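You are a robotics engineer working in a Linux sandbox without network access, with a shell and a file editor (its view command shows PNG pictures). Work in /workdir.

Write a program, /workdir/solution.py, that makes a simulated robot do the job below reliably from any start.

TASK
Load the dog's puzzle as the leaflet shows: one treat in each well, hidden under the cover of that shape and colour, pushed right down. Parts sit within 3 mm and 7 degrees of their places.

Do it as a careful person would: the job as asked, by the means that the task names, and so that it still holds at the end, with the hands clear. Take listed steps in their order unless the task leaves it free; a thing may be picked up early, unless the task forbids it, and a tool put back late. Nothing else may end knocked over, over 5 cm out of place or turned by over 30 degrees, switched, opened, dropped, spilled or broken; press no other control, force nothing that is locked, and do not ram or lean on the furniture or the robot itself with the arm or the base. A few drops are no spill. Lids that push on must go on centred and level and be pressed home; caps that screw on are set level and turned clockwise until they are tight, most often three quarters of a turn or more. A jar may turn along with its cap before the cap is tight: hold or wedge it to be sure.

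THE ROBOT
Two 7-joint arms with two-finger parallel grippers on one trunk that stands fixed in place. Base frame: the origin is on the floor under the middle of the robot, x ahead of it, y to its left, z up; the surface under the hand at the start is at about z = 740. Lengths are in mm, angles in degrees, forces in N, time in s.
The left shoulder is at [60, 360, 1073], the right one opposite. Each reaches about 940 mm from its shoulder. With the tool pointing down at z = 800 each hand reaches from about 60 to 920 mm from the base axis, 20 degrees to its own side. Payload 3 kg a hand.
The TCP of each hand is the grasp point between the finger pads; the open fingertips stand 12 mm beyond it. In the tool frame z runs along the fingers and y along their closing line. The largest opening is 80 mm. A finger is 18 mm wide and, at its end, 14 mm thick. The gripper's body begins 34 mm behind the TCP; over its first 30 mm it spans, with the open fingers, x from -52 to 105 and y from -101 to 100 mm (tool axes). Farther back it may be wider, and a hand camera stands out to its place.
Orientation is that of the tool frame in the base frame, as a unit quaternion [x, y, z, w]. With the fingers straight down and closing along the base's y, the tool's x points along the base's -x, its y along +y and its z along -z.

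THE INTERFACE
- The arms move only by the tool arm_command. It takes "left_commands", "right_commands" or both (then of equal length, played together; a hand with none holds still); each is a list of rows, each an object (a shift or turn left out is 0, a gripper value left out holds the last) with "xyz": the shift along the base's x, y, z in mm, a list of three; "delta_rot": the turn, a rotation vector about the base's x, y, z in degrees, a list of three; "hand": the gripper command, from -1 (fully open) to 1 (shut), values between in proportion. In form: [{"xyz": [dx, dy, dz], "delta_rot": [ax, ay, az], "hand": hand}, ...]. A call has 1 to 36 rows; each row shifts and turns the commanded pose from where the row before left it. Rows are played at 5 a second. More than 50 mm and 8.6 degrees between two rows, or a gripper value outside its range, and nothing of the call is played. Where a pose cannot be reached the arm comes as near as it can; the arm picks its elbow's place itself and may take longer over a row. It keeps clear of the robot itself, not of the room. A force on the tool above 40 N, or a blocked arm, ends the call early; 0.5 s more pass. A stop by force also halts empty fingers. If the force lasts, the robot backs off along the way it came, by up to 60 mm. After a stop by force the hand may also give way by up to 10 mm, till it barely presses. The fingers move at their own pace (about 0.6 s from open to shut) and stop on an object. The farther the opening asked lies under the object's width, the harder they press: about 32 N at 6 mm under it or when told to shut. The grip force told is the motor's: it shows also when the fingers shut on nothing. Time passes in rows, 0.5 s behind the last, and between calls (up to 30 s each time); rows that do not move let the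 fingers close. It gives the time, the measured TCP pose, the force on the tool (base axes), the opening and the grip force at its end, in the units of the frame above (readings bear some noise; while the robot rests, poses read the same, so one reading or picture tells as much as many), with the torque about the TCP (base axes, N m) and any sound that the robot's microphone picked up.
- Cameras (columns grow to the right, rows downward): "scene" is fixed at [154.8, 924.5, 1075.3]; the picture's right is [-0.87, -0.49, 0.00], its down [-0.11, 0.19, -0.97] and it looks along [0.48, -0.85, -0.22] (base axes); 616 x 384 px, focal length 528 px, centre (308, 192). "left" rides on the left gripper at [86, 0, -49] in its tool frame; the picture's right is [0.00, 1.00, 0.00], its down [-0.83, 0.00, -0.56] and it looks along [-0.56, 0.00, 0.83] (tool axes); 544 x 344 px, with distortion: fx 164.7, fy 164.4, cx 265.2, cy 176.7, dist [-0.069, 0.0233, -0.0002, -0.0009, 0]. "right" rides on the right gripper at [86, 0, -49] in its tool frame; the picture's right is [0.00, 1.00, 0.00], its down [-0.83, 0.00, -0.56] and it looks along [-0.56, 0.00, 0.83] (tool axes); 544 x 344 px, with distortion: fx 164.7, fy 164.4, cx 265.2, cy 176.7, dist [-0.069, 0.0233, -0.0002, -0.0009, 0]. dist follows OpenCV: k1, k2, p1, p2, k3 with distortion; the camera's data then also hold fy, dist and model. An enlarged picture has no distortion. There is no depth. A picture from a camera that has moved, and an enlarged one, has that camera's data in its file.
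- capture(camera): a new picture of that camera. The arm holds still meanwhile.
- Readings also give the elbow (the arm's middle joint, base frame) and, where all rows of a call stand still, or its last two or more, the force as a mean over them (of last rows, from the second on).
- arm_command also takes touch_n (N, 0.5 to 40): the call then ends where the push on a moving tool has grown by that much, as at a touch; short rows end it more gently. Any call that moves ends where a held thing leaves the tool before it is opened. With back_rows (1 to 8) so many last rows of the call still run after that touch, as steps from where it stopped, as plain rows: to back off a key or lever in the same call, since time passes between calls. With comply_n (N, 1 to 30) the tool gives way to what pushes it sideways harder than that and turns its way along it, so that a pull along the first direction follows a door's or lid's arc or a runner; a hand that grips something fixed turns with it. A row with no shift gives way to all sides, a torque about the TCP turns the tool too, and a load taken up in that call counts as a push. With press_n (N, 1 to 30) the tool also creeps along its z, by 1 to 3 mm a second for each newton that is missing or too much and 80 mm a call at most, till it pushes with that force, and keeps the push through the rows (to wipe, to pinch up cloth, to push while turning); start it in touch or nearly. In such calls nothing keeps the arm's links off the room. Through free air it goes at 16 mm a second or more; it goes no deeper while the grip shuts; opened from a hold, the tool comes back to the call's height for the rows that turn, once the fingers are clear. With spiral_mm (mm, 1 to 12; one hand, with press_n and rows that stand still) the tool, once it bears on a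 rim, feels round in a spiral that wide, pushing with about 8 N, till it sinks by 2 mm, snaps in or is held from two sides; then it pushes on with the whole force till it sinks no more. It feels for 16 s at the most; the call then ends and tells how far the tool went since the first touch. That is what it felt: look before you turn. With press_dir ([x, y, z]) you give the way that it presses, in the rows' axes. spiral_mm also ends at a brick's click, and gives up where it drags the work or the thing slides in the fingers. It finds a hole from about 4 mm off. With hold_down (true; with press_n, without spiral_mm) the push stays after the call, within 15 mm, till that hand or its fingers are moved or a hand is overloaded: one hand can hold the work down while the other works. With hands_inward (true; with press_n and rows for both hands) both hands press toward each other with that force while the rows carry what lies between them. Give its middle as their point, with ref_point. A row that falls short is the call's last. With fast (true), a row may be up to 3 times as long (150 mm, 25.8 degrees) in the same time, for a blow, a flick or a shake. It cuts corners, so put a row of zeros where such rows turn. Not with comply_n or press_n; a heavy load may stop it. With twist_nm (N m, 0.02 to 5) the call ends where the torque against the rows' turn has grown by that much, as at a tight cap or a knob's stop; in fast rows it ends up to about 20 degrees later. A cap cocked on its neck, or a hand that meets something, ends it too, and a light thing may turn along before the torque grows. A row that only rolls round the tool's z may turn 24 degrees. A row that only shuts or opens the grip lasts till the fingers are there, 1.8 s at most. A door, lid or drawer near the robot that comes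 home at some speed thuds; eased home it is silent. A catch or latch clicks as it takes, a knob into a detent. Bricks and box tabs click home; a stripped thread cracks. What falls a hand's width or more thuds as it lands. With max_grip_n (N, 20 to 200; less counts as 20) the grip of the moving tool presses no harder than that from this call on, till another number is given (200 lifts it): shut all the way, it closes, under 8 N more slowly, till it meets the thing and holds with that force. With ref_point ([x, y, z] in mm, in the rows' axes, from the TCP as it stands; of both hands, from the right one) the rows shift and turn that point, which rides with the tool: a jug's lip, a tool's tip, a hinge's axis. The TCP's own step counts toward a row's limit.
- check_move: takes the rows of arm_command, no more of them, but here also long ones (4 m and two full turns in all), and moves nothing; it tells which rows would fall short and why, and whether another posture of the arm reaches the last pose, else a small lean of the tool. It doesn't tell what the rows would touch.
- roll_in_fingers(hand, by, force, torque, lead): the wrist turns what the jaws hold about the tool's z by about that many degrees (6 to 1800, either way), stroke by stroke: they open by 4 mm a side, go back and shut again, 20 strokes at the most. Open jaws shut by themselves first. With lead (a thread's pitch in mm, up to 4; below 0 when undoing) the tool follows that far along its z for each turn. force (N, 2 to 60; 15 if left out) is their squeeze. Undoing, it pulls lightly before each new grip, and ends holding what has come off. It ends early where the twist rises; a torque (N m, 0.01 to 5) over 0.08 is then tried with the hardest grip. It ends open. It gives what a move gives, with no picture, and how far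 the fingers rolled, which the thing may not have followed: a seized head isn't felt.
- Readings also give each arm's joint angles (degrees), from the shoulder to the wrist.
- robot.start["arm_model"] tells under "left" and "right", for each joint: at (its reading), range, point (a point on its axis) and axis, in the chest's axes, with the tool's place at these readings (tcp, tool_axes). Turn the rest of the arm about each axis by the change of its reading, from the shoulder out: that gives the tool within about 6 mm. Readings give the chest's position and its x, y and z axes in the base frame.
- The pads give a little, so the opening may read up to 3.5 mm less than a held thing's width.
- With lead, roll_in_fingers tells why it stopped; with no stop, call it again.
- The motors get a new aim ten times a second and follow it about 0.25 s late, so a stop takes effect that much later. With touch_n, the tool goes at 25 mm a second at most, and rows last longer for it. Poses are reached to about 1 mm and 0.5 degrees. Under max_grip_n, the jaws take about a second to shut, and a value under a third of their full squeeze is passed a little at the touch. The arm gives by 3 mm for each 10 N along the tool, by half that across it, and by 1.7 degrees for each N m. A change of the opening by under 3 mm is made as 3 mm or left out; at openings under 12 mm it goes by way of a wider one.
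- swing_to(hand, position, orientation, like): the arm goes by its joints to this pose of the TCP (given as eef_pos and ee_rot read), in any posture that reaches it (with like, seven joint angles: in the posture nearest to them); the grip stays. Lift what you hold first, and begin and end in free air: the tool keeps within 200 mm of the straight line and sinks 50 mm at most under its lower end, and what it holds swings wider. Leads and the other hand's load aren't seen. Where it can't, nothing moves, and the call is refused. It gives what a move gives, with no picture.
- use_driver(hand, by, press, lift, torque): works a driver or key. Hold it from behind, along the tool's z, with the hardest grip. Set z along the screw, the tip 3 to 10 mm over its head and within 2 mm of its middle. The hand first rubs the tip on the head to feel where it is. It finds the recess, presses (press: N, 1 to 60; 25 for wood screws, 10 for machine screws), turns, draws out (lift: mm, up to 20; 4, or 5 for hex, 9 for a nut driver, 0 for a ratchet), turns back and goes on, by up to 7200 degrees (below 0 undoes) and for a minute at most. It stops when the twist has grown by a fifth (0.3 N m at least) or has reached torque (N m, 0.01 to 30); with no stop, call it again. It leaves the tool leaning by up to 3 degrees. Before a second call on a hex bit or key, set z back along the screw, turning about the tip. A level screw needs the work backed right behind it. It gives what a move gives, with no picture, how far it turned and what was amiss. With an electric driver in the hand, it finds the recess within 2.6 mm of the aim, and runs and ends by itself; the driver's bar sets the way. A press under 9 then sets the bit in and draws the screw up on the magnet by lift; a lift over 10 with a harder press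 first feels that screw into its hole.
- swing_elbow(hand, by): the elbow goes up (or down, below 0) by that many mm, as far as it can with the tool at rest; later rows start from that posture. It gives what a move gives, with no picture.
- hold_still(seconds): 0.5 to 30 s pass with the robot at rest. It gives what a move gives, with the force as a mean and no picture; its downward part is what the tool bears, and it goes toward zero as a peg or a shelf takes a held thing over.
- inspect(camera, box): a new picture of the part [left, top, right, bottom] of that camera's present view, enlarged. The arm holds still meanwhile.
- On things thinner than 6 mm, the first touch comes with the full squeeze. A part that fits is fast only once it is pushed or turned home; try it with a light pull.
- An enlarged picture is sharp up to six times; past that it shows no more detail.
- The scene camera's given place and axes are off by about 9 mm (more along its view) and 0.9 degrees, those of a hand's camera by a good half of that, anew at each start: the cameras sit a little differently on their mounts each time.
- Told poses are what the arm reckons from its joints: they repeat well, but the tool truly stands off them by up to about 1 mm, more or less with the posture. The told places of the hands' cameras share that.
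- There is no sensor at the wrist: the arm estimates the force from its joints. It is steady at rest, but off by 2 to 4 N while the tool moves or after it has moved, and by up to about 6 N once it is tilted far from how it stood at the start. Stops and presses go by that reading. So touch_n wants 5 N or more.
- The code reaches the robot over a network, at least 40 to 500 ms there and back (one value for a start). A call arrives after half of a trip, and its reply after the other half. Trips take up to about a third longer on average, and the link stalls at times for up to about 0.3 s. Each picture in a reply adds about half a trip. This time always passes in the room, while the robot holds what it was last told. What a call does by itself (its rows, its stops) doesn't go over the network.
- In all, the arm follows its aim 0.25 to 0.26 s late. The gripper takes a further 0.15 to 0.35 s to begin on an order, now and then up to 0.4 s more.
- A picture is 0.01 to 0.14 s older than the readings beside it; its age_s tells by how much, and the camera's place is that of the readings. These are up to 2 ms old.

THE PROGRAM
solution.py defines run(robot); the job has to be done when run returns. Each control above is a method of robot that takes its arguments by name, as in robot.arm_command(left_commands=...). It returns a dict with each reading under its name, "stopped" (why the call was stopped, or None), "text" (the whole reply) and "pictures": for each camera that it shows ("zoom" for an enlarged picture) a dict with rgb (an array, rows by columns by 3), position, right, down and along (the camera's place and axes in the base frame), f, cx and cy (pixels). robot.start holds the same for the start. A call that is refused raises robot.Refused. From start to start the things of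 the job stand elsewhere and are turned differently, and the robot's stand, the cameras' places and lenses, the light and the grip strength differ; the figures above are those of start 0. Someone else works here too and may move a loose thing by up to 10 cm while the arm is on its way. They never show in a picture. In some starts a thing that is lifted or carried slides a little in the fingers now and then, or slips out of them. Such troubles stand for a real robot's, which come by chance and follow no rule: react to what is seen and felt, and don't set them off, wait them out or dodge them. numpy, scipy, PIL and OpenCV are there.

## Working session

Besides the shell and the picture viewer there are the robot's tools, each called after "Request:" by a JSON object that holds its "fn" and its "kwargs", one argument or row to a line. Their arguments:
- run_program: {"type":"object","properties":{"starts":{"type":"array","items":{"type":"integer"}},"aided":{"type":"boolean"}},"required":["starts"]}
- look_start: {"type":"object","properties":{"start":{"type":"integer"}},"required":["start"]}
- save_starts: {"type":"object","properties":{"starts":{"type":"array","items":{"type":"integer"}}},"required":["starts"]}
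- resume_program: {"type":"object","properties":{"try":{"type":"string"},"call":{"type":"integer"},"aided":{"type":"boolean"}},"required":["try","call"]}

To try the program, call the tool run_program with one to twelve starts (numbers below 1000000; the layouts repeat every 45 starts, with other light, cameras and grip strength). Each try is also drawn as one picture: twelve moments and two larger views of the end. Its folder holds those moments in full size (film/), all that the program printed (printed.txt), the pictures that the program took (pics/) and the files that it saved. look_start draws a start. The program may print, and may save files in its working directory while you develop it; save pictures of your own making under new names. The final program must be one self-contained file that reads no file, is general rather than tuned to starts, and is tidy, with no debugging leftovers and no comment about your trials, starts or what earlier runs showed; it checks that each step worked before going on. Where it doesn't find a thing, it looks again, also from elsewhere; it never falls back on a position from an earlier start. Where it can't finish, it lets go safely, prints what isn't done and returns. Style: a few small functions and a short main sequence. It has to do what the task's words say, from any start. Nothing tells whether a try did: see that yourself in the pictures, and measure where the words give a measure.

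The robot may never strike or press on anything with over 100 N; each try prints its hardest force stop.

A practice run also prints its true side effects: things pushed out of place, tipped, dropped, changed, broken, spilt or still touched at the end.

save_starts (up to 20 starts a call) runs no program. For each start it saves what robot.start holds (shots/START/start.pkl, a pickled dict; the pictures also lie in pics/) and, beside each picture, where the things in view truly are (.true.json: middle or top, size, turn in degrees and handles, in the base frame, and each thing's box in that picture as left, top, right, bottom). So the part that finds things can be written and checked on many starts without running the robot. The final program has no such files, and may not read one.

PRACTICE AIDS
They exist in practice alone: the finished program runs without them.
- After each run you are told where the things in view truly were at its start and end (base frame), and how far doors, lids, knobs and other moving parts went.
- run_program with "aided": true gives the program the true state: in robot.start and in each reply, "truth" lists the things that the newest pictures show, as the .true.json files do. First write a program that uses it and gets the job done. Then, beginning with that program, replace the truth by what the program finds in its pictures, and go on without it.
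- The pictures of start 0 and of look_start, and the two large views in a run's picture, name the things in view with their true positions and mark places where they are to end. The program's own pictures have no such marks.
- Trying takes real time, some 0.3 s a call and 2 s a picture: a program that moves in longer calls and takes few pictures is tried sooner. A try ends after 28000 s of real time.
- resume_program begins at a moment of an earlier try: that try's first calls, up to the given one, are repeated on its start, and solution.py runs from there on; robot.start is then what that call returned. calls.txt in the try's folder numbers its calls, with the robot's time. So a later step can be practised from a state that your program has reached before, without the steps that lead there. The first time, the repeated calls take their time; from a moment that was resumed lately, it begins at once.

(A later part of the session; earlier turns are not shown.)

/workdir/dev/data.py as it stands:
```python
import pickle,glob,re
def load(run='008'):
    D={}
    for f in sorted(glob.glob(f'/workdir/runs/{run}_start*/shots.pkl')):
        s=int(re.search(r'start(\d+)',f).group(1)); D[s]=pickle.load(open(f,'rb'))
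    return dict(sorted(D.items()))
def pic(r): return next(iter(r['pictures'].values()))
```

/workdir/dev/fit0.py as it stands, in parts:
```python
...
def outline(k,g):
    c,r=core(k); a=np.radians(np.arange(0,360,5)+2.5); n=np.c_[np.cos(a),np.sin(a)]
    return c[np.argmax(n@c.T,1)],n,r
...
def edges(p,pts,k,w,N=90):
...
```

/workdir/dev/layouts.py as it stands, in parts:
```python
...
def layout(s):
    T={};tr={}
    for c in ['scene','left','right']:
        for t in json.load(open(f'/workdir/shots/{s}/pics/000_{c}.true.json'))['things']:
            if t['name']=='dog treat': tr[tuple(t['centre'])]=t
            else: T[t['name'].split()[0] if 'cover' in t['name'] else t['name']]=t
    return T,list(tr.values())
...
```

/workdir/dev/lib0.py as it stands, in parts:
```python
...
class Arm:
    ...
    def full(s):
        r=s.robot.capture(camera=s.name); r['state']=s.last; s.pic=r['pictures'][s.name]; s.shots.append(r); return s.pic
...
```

View /workdir/dev/m.png

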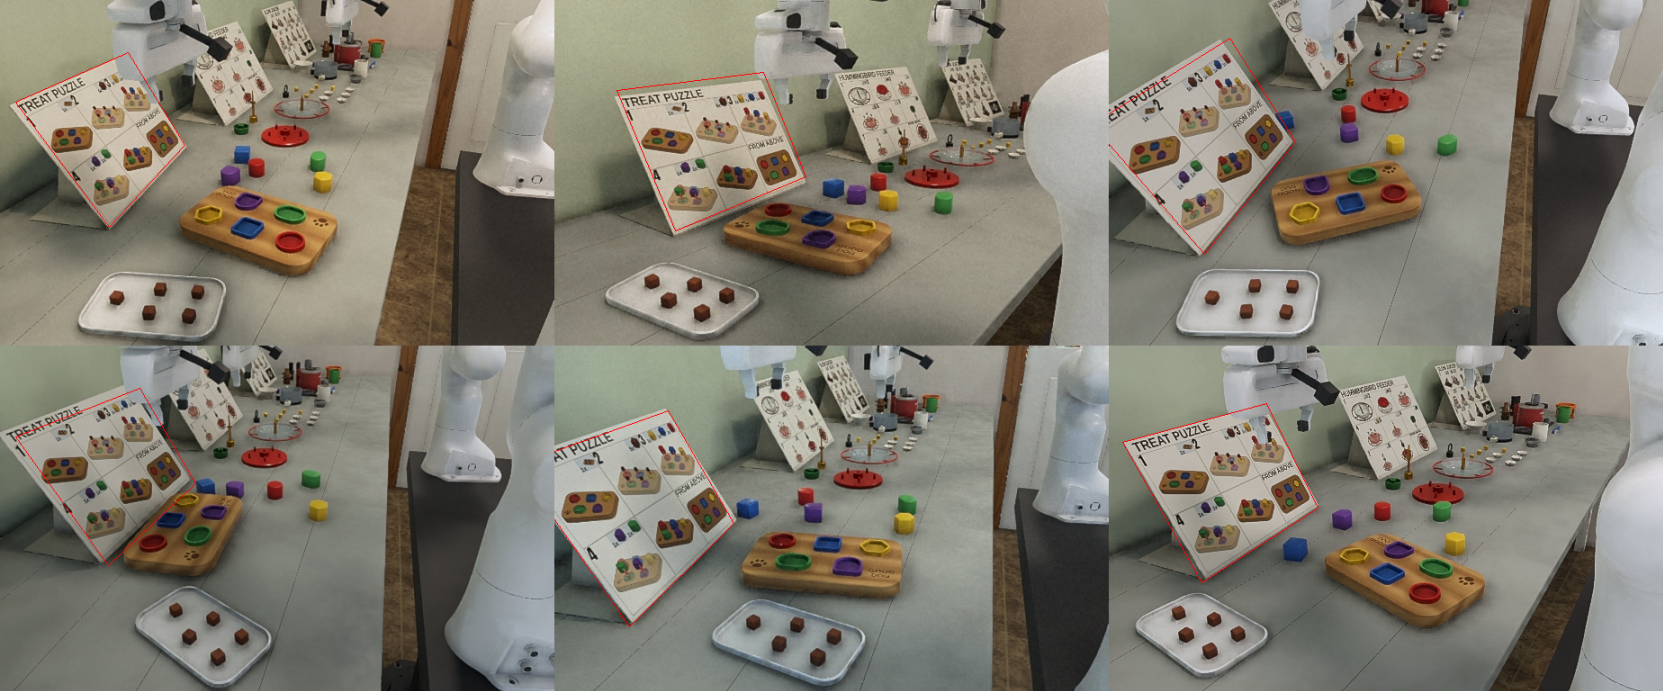

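```bash
cd /workdir; mkdir -p src; cat > src/a_see.py <<'E'
"""Loads the dog's puzzle: a treat into each well, then each cover onto its well, in the leaflet's order.

Every part has a known shape, so it is measured by fitting its silhouette to the hand cameras' pictures.
Lengths are in mm, angles in degrees, poses are 4 x 4 matrices. An "aim" is a tool pose as
[x, y, z, yaw, lean], where lean tips the fingers about their closing line, away from the camera.
"""
from collections import namedtuple
from itertools import product

import cv2
import numpy as np
from scipy.ndimage import map_coordinates, uniform_filter1d
from scipy.spatial.transform import Rotation

TABLE, TRAY, BOARD, RIM = 740.0, 744.0, 770.0, 779.0
WELLS = {"red": (-96, 41), "blue": (0, 41), "yellow": (96, 41), "purple": (52.5, -41), "green": (-52.5, -41)}
RIM_WIDTH = 6.4
LEAFLET_WIDTH, LEAFLET_HEIGHT, LEAFLET_SLANT = 420, 265, 0.55


# ---------------------------------------------------------------- geometry

def nudge(v):
    """The pose of a shift v[:3] and a rotation vector v[3:]."""
    pose = np.eye(4)
    pose[:3, :3], pose[:3, 3] = cv2.Rodrigues(np.radians(np.asarray(v[3:], float)))[0], v[:3]
    return pose


def upright(x, y, z, yaw=0.0):
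    return nudge([x, y, z, 0, 0, yaw])


def tool_pose(aim):
    return upright(*aim[:4]) @ nudge([0, 0, 0, 0, 180 - aim[4], 0])


def moved(pose, points):
    return np.asarray(points, float) @ pose[:3, :3].T + pose[:3, 3]


def wrap(angle, period=360):
    return (angle + period / 2) % period - period / 2


def yaw_of(pose):
    return np.degrees(np.arctan2(pose[1, 0], pose[0, 0]))


def tilt_of(pose):
    return np.degrees(np.arccos(np.clip(pose[2, 2], -1, 1)))


def apart(a, b):
    return np.linalg.norm(a[:2, 3] - b[:2, 3])


def circle(radius, angles):
    return radius * np.c_[np.cos(np.radians(angles)), np.sin(np.radians(angles))]


def block(xs, ys, zs, step=1000):
    """Points through a box, its corners included."""
    axes = [np.linspace(a, b, int(np.ceil(abs(b - a) / step)) + 1) for a, b in (xs, ys, zs)]
    return np.array(list(product(*axes)), float)


def prism(core, layers):
    """Points round a convex polygon, grown by a radius at each (height, radius) of layers."""
    normals = circle(1, np.arange(2.5, 360, 5))
    corners = core[np.argmax(normals @ core.T, axis=1)]
    return np.vstack([np.c_[corners + radius * normals, np.full(len(normals), z)] for z, radius in layers])


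# ---------------------------------------------------------------- the kit

# colour: direction, half spread and least strength in the log-chroma plane; period: the turn that maps the
# shape onto itself; grips: tool yaws, from the part's own, that put the pads on two opposite faces.
Kind = namedtuple("Kind", "solid rim half colour period grips")


def cover(core, radius, colour, period, grips):
    core = np.array(core, float)
    solid = prism(core, [(-19, radius), (16, radius), (18.1, radius - 0.9), (19, radius - 3)])
    rim = prism(core, [(0, radius + RIM_WIDTH + 0.5), (RIM - BOARD, radius + RIM_WIDTH)])
    return Kind(solid, rim, 19, colour, period, grips)


SQUARE = np.array([[1, 1], [-1, 1], [-1, -1], [1, -1]], float)
ARCH = np.r_[circle(17, np.arange(0, 181, 5)) + [0, 2], [[-17, -19], [17, -19]]]
KINDS = {
    "red": cover([[0, 0]], 21.5, (-1, 14, 0.55), 15, range(0, 360, 15)),
    "blue": cover(17 * SQUARE, 3, (131, 30, 0.33), 90, range(0, 360, 90)),
    "yellow": cover(circle(20.8, np.arange(0, 360, 60)), 3, (-82, 14, 0.45), 60, range(0, 360, 60)),
    "purple": cover(ARCH, 3, (60, 30, 0.33), 360, (90, 270)),
    "green": cover([[8, 0], [-8, 0]], 19.5, (-138, 30, 0.28), 180, (0, 180)),
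    "treat": Kind(prism(7 * SQUARE, [(-9, 0), (-8.4, 1.4), (-7, 2), (7, 2), (8.4, 1.4), (9, 0)]), None, 9,
                  (-28, 13, 0.3), 90, range(0, 360, 90)),
}


def finger_blocks(gap, step=1000):
    """Tip and root of both fingers, in the tool frame."""
    return [block((-10, 10), (side * (gap / 2 + inner), side * (gap / 2 + outer)), zs, step)
            for side in (1, -1) for inner, outer, zs in ((0, 14.5, (-7, 12)), (2, 26, (-36, -12)))]


# ---------------------------------------------------------------- seeing

class Picture:
    """A hand camera's picture, with the camera's and the tool's pose when it was taken."""

    def __init__(self, shot, correction, tool, gap, cast):
        self.shot, self.tool, self.gap, self.cast = shot, tool, gap, cast
        self.rgb = shot["rgb"].astype(np.float32)
        self.told = camera_pose(shot)
        self.correct(correction)
        self.chroma = log_chroma(cv2.GaussianBlur(self.rgb, (0, 0), 0.7)) - cast

    def correct(self, correction):
        self.from_base = np.linalg.inv(self.told @ correction)

    def pixels(self, points):
        return lens(self.shot, moved(self.from_base, points))

    def share(self, name):
        """How much each pixel has the colour of that kind, from 0 to 1."""
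        direction, spread, strength = KINDS[name].colour
        off = np.abs(wrap(np.degrees(np.angle(self.chroma)) - direction))
        return np.clip(2 - 1.5 * off / spread, 0, 1) * np.clip(2 * np.abs(self.chroma) / strength - 1.5, 0, 1)

    def clear(self, solids=()):
        """1 where neither the hand nor one of these convex solids is in the way."""
        mask = np.ones(self.rgb.shape[:2], np.uint8)
        hand = finger_blocks(self.gap) + [block((-20, 20), (-100, 100), (-46, -32), 20)]
        for points in [moved(self.tool, part) for part in hand] + list(solids):
            corners = np.clip(self.pixels(points), -5000, 5000).astype(np.int32)
            cv2.fillConvexPoly(mask, cv2.convexHull(corners), 0)
        return cv2.erode(mask, np.ones((7, 7), np.uint8))

    def spread(self, image, points):
        """The image's values where a grid of points is seen; nan where it isn't."""
        pixels = (self.pixels(points) - 0.5).astype(np.float32)
        image = np.where(self.clear(), image, np.nan).astype(np.float32)
        return cv2.remap(image, pixels, None, cv2.INTER_LINEAR, borderValue=np.nan)


def camera_pose(shot):
    pose = np.eye(4)
    pose[:3] = np.column_stack([shot[key] for key in ("right", "down", "along", "position")])
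    return pose


def lens(shot, points):
    """Pixels of points given in the camera's frame."""
    depth = np.maximum(points[..., 2], 1)
    x, y = points[..., 0] / depth, points[..., 1] / depth
    k1, k2, p1, p2, _ = shot.get("dist", (0, 0, 0, 0, 0))
    r2 = x * x + y * y
    gain = 1 + k1 * r2 + k2 * r2 * r2
    x, y = x * gain + 2 * p1 * x * y + p2 * (r2 + 2 * x * x), y * gain + p1 * (r2 + 2 * y * y) + 2 * p2 * x * y
    return np.stack([shot["cx"] + shot["f"] * x, shot["cy"] + shot.get("fy", shot["f"]) * y], axis=-1)


def log_chroma(rgb):
    red, green, blue = np.moveaxis(np.log(rgb + 8.0), -1, 0)
    return red - green + 1j * (blue - green)


def sample(image, pixels):
    return map_coordinates(image, [pixels[..., 1] - 0.5, pixels[..., 0] - 0.5], order=1)


class Outline:
    """The edges of a colour that lie within reach of a convex solid's silhouette in one picture."""
    SAMPLES = 80

    def __init__(self, picture, share, clear, points, reach):
        self.shot = picture.shot
        self.scale = max(points[:, 2].mean(), 20) / self.shot["f"]
        pixels = lens(self.shot, points)
        hull = cv2.convexHull(pixels.astype(np.float32), returnPoints=False)[:, 0]
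        sides = pixels[np.roll(hull, -1)] - pixels[hull]
        lengths = np.linalg.norm(sides, axis=1)
        ends = np.cumsum(lengths)
        along = (np.arange(self.SAMPLES) + 0.5) / self.SAMPLES * ends[-1]
        i = np.searchsorted(ends, along)
        self.a, self.b, self.t = hull[i], np.roll(hull, -1)[i], (1 - (ends[i] - along) / lengths[i])[:, None]
        self.normals = np.c_[sides[i, 1], -sides[i, 0]] / lengths[i, None]
        spots = self.spots(points)
        self.visible = sample(clear, spots) > 0

        offsets = np.arange(-(span := int(min(reach / self.scale, 60)) + 5), span + 0.1, 0.5)
        rays = spots[:, None] + offsets[:, None] * self.normals[:, None]
        inside = np.where(sample(clear, rays) > 0, sample(share, rays), np.nan)
        means = np.mean([inside[:, k:k + len(offsets) - 5] for k in range(6)], axis=0)
        steps = np.nan_to_num(means[:, :-7] - means[:, 7:])
        best = np.argmax(steps - 0.25 * np.abs(offsets[6:-6]) / span, axis=1)
        self.found = self.visible & (steps[np.arange(self.SAMPLES), best] > 0.4)
        self.edges = self.sharpen(picture.rgb, spots + offsets[best + 6, None] * self.normals)

    def sharpen(self, rgb, edges):
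        """Moves each edge to where its two sides' colours are mixed half and half."""
        rays = edges[:, None] + np.linspace(-3, 3, 13)[:, None] * self.normals[:, None]
        colours = np.stack([sample(rgb[..., c], rays) for c in range(3)], axis=-1)
        inner, outer = colours[:, :2].mean(axis=1, keepdims=True), colours[:, -2:].mean(axis=1, keepdims=True)
        mix = ((colours - outer) * (inner - outer)).sum(-1) / (((inner - outer) ** 2).sum(-1) + 1)
        return edges + 6.5 * (np.clip(mix, 0, 1).mean(axis=1, keepdims=True) - 0.5) * self.normals

    def spots(self, points):
        return lens(self.shot, points[self.a]) * (1 - self.t) + lens(self.shot, points[self.b]) * self.t

    def misses(self, points):
        return (((self.spots(points) - self.edges) * self.normals).sum(axis=1) * self.scale)[self.found]


def solve(views, scene, sigma, reaches):
    """Fits the silhouettes scene(x), one for each (picture, colour, solids in the way) of views.

    Returns x, and for each view the share of its visible outline that matches and the share that is visible.
    """
    x, sigma = np.zeros(len(sigma)), np.array(sigma, float)
    masks = [(picture, picture.share(name), picture.clear(solids)) for picture, name, solids in views]
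    for reach in reaches:
        outlines = [Outline(*mask, points, reach) for mask, points in zip(masks, scene(x))]

        def misses(x):
            return np.concatenate([outline.misses(points) for outline, points in zip(outlines, scene(x))])

        slopes = np.column_stack([(misses(x + 0.01 * unit) - misses(x)) / 0.01 for unit in np.eye(len(x))])
        for _ in range(3):
            errors = misses(x)
            weighted = slopes.T / (1 + (4 * errors / reach) ** 2)
            x = x - np.linalg.solve(weighted @ slopes + np.diag(sigma ** -2), weighted @ errors + x / sigma ** 2)
    matches = [np.sum(np.abs(o.misses(points)) < max(0.8, 1.2 * o.scale)) / max(o.visible.sum(), 12)
               for o, points in zip(outlines, scene(x))]
    return x, np.array(matches), np.array([o.visible.mean() for o in outlines])


def fit(pictures, solids, pose, sigma, reaches, axes=np.eye(4), in_the_way=()):
    """Refines the pose of rigidly joined (colour, points) solids. Returns it with the share that matches."""
    frame = axes.copy()
    frame[:3, 3] = pose[:3, 3]
    local = np.linalg.inv(frame) @ pose
    pairs = list(product(pictures, solids))

    def scene(x):
        return [moved(picture.from_base @ frame @ nudge(x) @ local, points) for picture, (_, points) in pairs]

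    x, matches, visible = solve([(picture, name, in_the_way) for picture, (name, _) in pairs], scene, sigma, reaches)
    return frame @ nudge(x) @ local, (matches @ visible) / max(visible.sum(), 0.3)


def rims():
    return [(name, KINDS[name].rim + [*spot, 0]) for name, spot in WELLS.items()]


def calibrate(pictures, board):
    """Finds the error of a camera's mount from pictures of the board taken at different tool yaws."""
    pairs = list(product(pictures, rims()))

    def scene(x):
        mount, pose = np.linalg.inv(nudge(x[:6])), board @ upright(x[6], x[7], 0, x[8])
        return [moved(mount @ np.linalg.inv(picture.told) @ pose, points) for picture, (_, points) in pairs]

    views = [(picture, name, ()) for picture, (name, _) in pairs]
    x, matches, visible = solve(views, scene, [5, 5, 5, 0.5, 0.5, 0.3, 20, 20, 10], [20, 14, 8, 4, 3, 3])
    return nudge(x[:6]), board @ upright(x[6], x[7], 0, x[8]), (matches @ visible) / max(visible.sum(), 1)


# ---------------------------------------------------------------- searching the table

CELL, CORNER = 3.0, np.array([280.0, -720.0])
GRID = CORNER + CELL * np.stack(np.mgrid[:280, :490], axis=-1)


def level(z):
    return np.dstack([GRID, np.broadcast_to(z, GRID.shape[:2])])


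def cells(points):
    return np.round((points[..., :2] - CORNER) / CELL).astype(int)


def shifted(image, offset):
    """The map whose every cell holds what lies that far from it."""
    return np.roll(image, -np.round(np.asarray(offset) / CELL).astype(int), axis=(0, 1))


def disc_mean(image, outer, inner=0):
    radii = CELL * np.hypot(*np.mgrid[-18:19, -18:19])
    kernel = ((radii <= outer) & (radii >= inner)).astype(np.float32)
    return cv2.filter2D(np.nan_to_num(image).astype(np.float32), -1, kernel / kernel.sum())


def seen_mean(maps):
    return np.nansum(maps, axis=0) / np.maximum(np.isfinite(maps).sum(axis=0), 1)


def peaks(scores, least, spacing):
    """Yields the cells of a map's highest peaks."""
    scores = scores.copy()
    while scores.max() > least:
        cell = np.unravel_index(scores.argmax(), scores.shape)
        yield cell
        scores[np.linalg.norm(GRID - GRID[cell], axis=-1) < spacing] = -1


def spot_board(pictures):
    """The rough pose at which all five wells show their colours, or None."""
    maps = {name: disc_mean(seen_mean([p.spread(p.share(name), level(RIM - 3)) for p in pictures]), 26, 14)
            for name in WELLS}
    yaws = np.arange(0, 360, 3)
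    scores = np.array([sum(shifted(maps[name], moved(upright(0, 0, 0, yaw), [*spot, 0])[:2])
                           for name, spot in WELLS.items()) for yaw in yaws])
    turn, *cell = np.unravel_index(scores.argmax(), scores.shape)
    return upright(*GRID[tuple(cell)], BOARD, yaws[turn]) if scores.max() > 3 else None


def spot_leaflets(pictures):
    """Poses of the leaning leaflets' lower edges, found by their being brighter than what is around them."""
    half = LEAFLET_WIDTH / 2
    pairs = [((4, y, 6), (-9, y, 0)) for y in np.linspace(-half + 10, half - 10, 15)]
    pairs += [((z * LEAFLET_SLANT, side * (half - 6), z), (z * LEAFLET_SLANT, side * (half + 9), z))
              for z in range(10, 160, 20) for side in (1, -1)]
    logs = [np.log(picture.rgb.mean(axis=2) + 8) for picture in pictures]
    maps = {z: np.array([p.spread(log, level(TABLE + z)) for p, log in zip(pictures, logs)])
            for z in {point[2] for pair in pairs for point in pair}}

    def brightness(point, yaw):
        return np.array([shifted(m, moved(upright(0, 0, 0, yaw), point)[:2]) for m in maps[point[2]]])

    yaws = np.arange(-24, 25, 2)
    scores = np.array([np.mean([seen_mean(np.clip((brightness(a, yaw) - brightness(b, yaw)) / 0.15, -1, 1))
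                                for a, b in pairs], axis=0) for yaw in yaws])
    return [upright(*GRID[cell], TABLE, yaws[scores[(slice(None), *cell)].argmax()])
            for cell in peaks(scores.max(axis=0), 0.55, 350)]


def footprints(picture, name, ground):
    """Where a column of a part's height, standing on the ground map, shows that part's colour throughout."""
    share, half = picture.share(name), KINDS[name].half
    return np.min([picture.spread(share, level(ground + half * k)) for k in (0.3, 1, 1.7)], axis=0)


def spot_parts(picture, name, ground):
    """Scores each cell for holding the middle of a part of that kind."""
    prints, half = footprints(picture, name, ground), KINDS[name].half
    return disc_mean(prints, 0.8 * half) - 1.5 * disc_mean(prints, 2.6 * half, 1.9 * half)


def fit_standing(picture, name, x, y, z, in_the_way=()):
    """The best pose of a part that stands near there with its foot at z, whatever its yaw."""
    kind = KINDS[name]
    tries = [fit([picture], [(name, kind.solid)], upright(x, y, z + kind.half, yaw), [10, 10, 0.3, 0.1, 0.1, 20],
                 [12, 8, 5, 3, 2, 1.5], in_the_way=in_the_way) for yaw in range(0, kind.period, 30)]
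    return max(tries, key=lambda found: found[1])
E
cat > dev/t_see.py <<'E'
import sys,time; sys.path[:0]=['dev','src']
from data import *; from layouts import layout
from a_see import *
np.set_printoptions(suppress=True,linewidth=200,precision=2)
D=load()
def tool(st,h):
    m=np.eye(4); m[:3,:3]=Rotation.from_quat(st[h+'_ee_rot']).as_matrix(); m[:3,3]=st[h+'_eef_pos']; return m
def pics(H,h):
    cast=log_chroma(pic(H[0])['rgb'][:200].astype(float)); cast=np.median(cast.real)+1j*np.median(cast.imag)
    return [Picture(pic(r),np.eye(4),tool(r['state'],h),r['state'][h+'_finger_gap'],cast) for r in H]
CAL={}
if __name__=='__main__':
  for s,(L,R) in D.items():
    T,tr=layout(s); P={'left':pics(L,'left'),'right':pics(R,'right')}; t0=time.time()
    b=spot_board([P['left'][0],P['right'][0]]); tb=T['puzzle board']
    err=lambda m,t,per=360:np.r_[m[:2,3]-t['centre'][:2],wrap(yaw_of(m)-t['yaw'],per)]
    print(s,'rough',err(b,tb),end=' ')
    for h in P:
        c,b2,q=calibrate(P[h][5:10:2],b); CAL[s,h]=c,b2
        print(h,c[:3,3],Rotation.from_matrix(c[:3,:3]).as_rotvec(degrees=True),err(b2,tb),round(q,2),end=' ')
        for p in P[h]: p.correct(c)
    print(round(time.time()-t0,1))
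    o=''
    for p,k in zip(P['right'][11::2],['red','blue','yellow','green','purple']):
        m,q=fit_standing(p,k,T[k]['centre'][0]+3,T[k]['centre'][1]-3,TABLE); o+=f' {k[0]}{err(m,T[k],KINDS[k].period).round(1)} {q:.2f}'
    print('   ',o,round(time.time()-t0,1))
  pickle.dump(CAL,open('dev/cal.pkl','wb'))
E
python3 dev/t_see.py
```

```text
1 rough [-6. -3.  1.] left [0.82 0.75 1.48] [ 0.4  -0.31 -0.  ] [-1.38 -0.21  0.29] 0.87 right [1.74 6.49 5.09] [-0.06  0.22  0.34] [ 0.83 -0.33  0.16] 0.86 0.8
     r[ 2.5 -0.8  5.4] 1.00 b[ 2.  -0.9 -0.2] 1.00 y[ 0.8 -0.  -0.5] 1.00 g[ 0.4 -0.4  0. ] 1.00 p[ 1.  -0.5 -0.3] 1.00 1.2
5 rough [-3. -4. -1.] left [-3.24 -3.72 -2.56] [0.3  0.08 0.17] [-0.27 -1.57 -0.25] 0.87 right [ 2.12  4.66 -1.54] [-0.37 -0.05  0.18] [ 0.13  0.06 -0.1 ] 0.87 0.6
     r[0.8 0.8 1.8] 0.97 b[1.2 0.3 0.6] 1.00 y[-0.   0.8 -0.2] 0.91 g[-0.4  0.8 -0.5] 1.00 p[ 1.8  0.7 -0.4] 0.99 1.0
9 rough [ -1. -13.  -1.] left [ 6.63  0.61 -6.87] [-0.4   0.56  0.09] [-0.21 -0.01  0.36] 0.89 right [-1.9   4.79 -9.24] [-0.21  0.12  0.21] [ 1.89 -1.29 -0.48] 0.86 0.6
     r[ 2.2 -1.1  0.2] 1.00 b[ 3.1 -2.8 -0.5] 1.00 y[ 0.9 -1.5 -0.7] 1.00 g[ 1.  -1.9  0. ] 1.00 p[ 2.3 -1.8 -1.2] 1.00 1.0
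10 rough [1. 0. 2.] left [-2.66 -1.4  -2.47] [ 0.28 -0.33 -0.04] [-0.06  1.12  0.98] 0.87 right [2.5  4.6  0.41] [-0.07 -0.03  0.4 ] [-0.3   1.47  0.77] 0.91 0.6
     r[ 0.2 -0.   3.3] 1.00 b[ 0.1 -0.2  0.3] 1.00 y[1.2 0.1 0.4] 1.00 g[ 0.5 -0.1  1.1] 1.00 p[1.1 0.8 0.4] 1.00 1.0
14 rough [4. 3. 0.] left [ -2.22   4.43 -12.04] [0.57 0.47 0.15] [-0.03 -1.44 -0.02] 0.87 right [ 1.28 -3.72  5.61] [-0.13  0.02  0.13] [ 1.47  0.87 -0.49] 0.84 0.6
     r[ 1.3 -0.1 -6.7] 1.00 b[ 3.6 -0.3  0.2] 1.00 y[ 1.7  0.4 -0.4] 0.97 g[1.  0.8 1.4] 1.00 p[ 1.2  0.1 -0.4] 1.00 1.0
15 rough [-2.  6.  0.] left [-4.    4.    0.11] [0.36 0.04 0.18] [-1.07 -0.62  0.79] 0.88 right [-3.94 -3.16  4.71] [-0.04  0.11 -0.04] [-1.19  2.63  0.49] 0.93 0.6
     r[0.  1.4 6.1] 0.99 b[ 0.3  1.6 -0.3] 0.99 y[ 0.1  1.1 -0.2] 0.96 g[-0.2  1.4 -1.1] 0.97 p[0.6 1.6 0.4] 1.00 1.0
20 rough [-3.  5. -1.] left [ 0.03  1.24 -7.01] [ 0.12  0.11 -0.  ] [-0.39 -0.73 -0.31] 0.85 right [-2.03  2.18  9.49] [ 0.35 -0.21  0.37] [ 1.52  0.38 -0.63] 0.91 0.6
     r[ 3.6 -0.3  4. ] 1.00 b[ 2.3  0.4 -0.1] 0.99 y[ 1.2  0.5 -0.4] 0.97 g[1.8 1.  0.4] 1.00 p[ 1.5  0.  -0.1] 1.00 1.0
25 rough [-4. -4. -0.] left [2.74 1.34 6.43] [ 0.48  0.05 -0.02] [ 0.92  0.47 -0.16] 0.85 right [ 1.32  5.52 -1.55] [-0.18 -0.12  0.22] [ 0.17  1.42 -0.37] 0.93 0.6
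     r[0.9 1.  0.8] 1.00 b[ 2.6  0.1 -0.7] 1.00 y[ 0.5  0.9 -0.5] 1.00 g[ 0.5  0.4 -1.1] 1.00 p[0.2 0.4 0.1] 1.00 1.0
30 rough [-2. -4. -2.] left [-2.89  2.59  1.56] [-0.19  0.14 -0.04] [ 1.51 -0.45 -0.23] 0.87 right [  4.25   1.61 -13.37] [0.04 0.33 0.9 ] [-0.03  0.42 -0.07] 0.84 0.6
     r[-0.4  1.   0.3] 1.00 b[ 2.9  2.1 -0.1] 0.96 y[-0.6  0.9  0.6] 1.00 g[-0.7  1.7 -0.2] 1.00 p[-1.1  0.3  0. ] 1.00 1.0
34 rough [-1. -5.  1.] left [ 0.86 -3.62  7.39] [ 0.26 -0.36  0.09] [ 0.89  0.73 -0.15] 0.86 right [ 1.99  2.36 -2.91] [ 0.28 -0.03  1.01] [ 1.3   0.76 -0.06] 0.87 0.6
     r[ 1.6 -1.2 -4.8] 1.00 b[ 3.2 -1.5 -1.5] 0.99 y[ 1.2 -0.7 -0.4] 1.00 g[ 0.   0.2 -1. ] 1.00 p[ 0.4 -0.2 -0.1] 0.97 1.0
35 rough [ 3.  3. -1.] left [-6.27  1.9   4.61] [ 0.17 -0.04 -0.18] [0.78 1.19 0.01] 0.88 right [ 2.88 -0.99 -4.46] [ 0.33 -0.14  0.12] [ 0.82  0.95 -0.35] 0.87 0.6
     r[ 1.1 -0.  -6.2] 1.00 b[ 0.3 -0.6 -0.8] 1.00 y[ 1.  -0.8 -0.2] 1.00 g[ 0.5 -0.5 -0.2] 1.00 p[-0.  -0.1  0.3] 0.91 1.0
38 rough [ 0.  0. -1.] left [-3.68  3.14 -3.63] [0.38 0.01 0.09] [-1.31 -0.73 -0.5 ] 0.88 right [ 2.82  0.34 -6.27] [ 0.17 -0.43 -0.03] [ 1.47 -0.2  -0.41] 0.87 0.6
     r[ 4.2 -0.8 -5.5] 1.00 b[ 2.  -0.8 -0.3] 0.87 y[ 1.7 -0.5 -0.2] 1.00 g[ 1.1 -0.9 -1.5] 1.00 p[ 1.5 -0.8 -0.1] 1.00 1.0
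```

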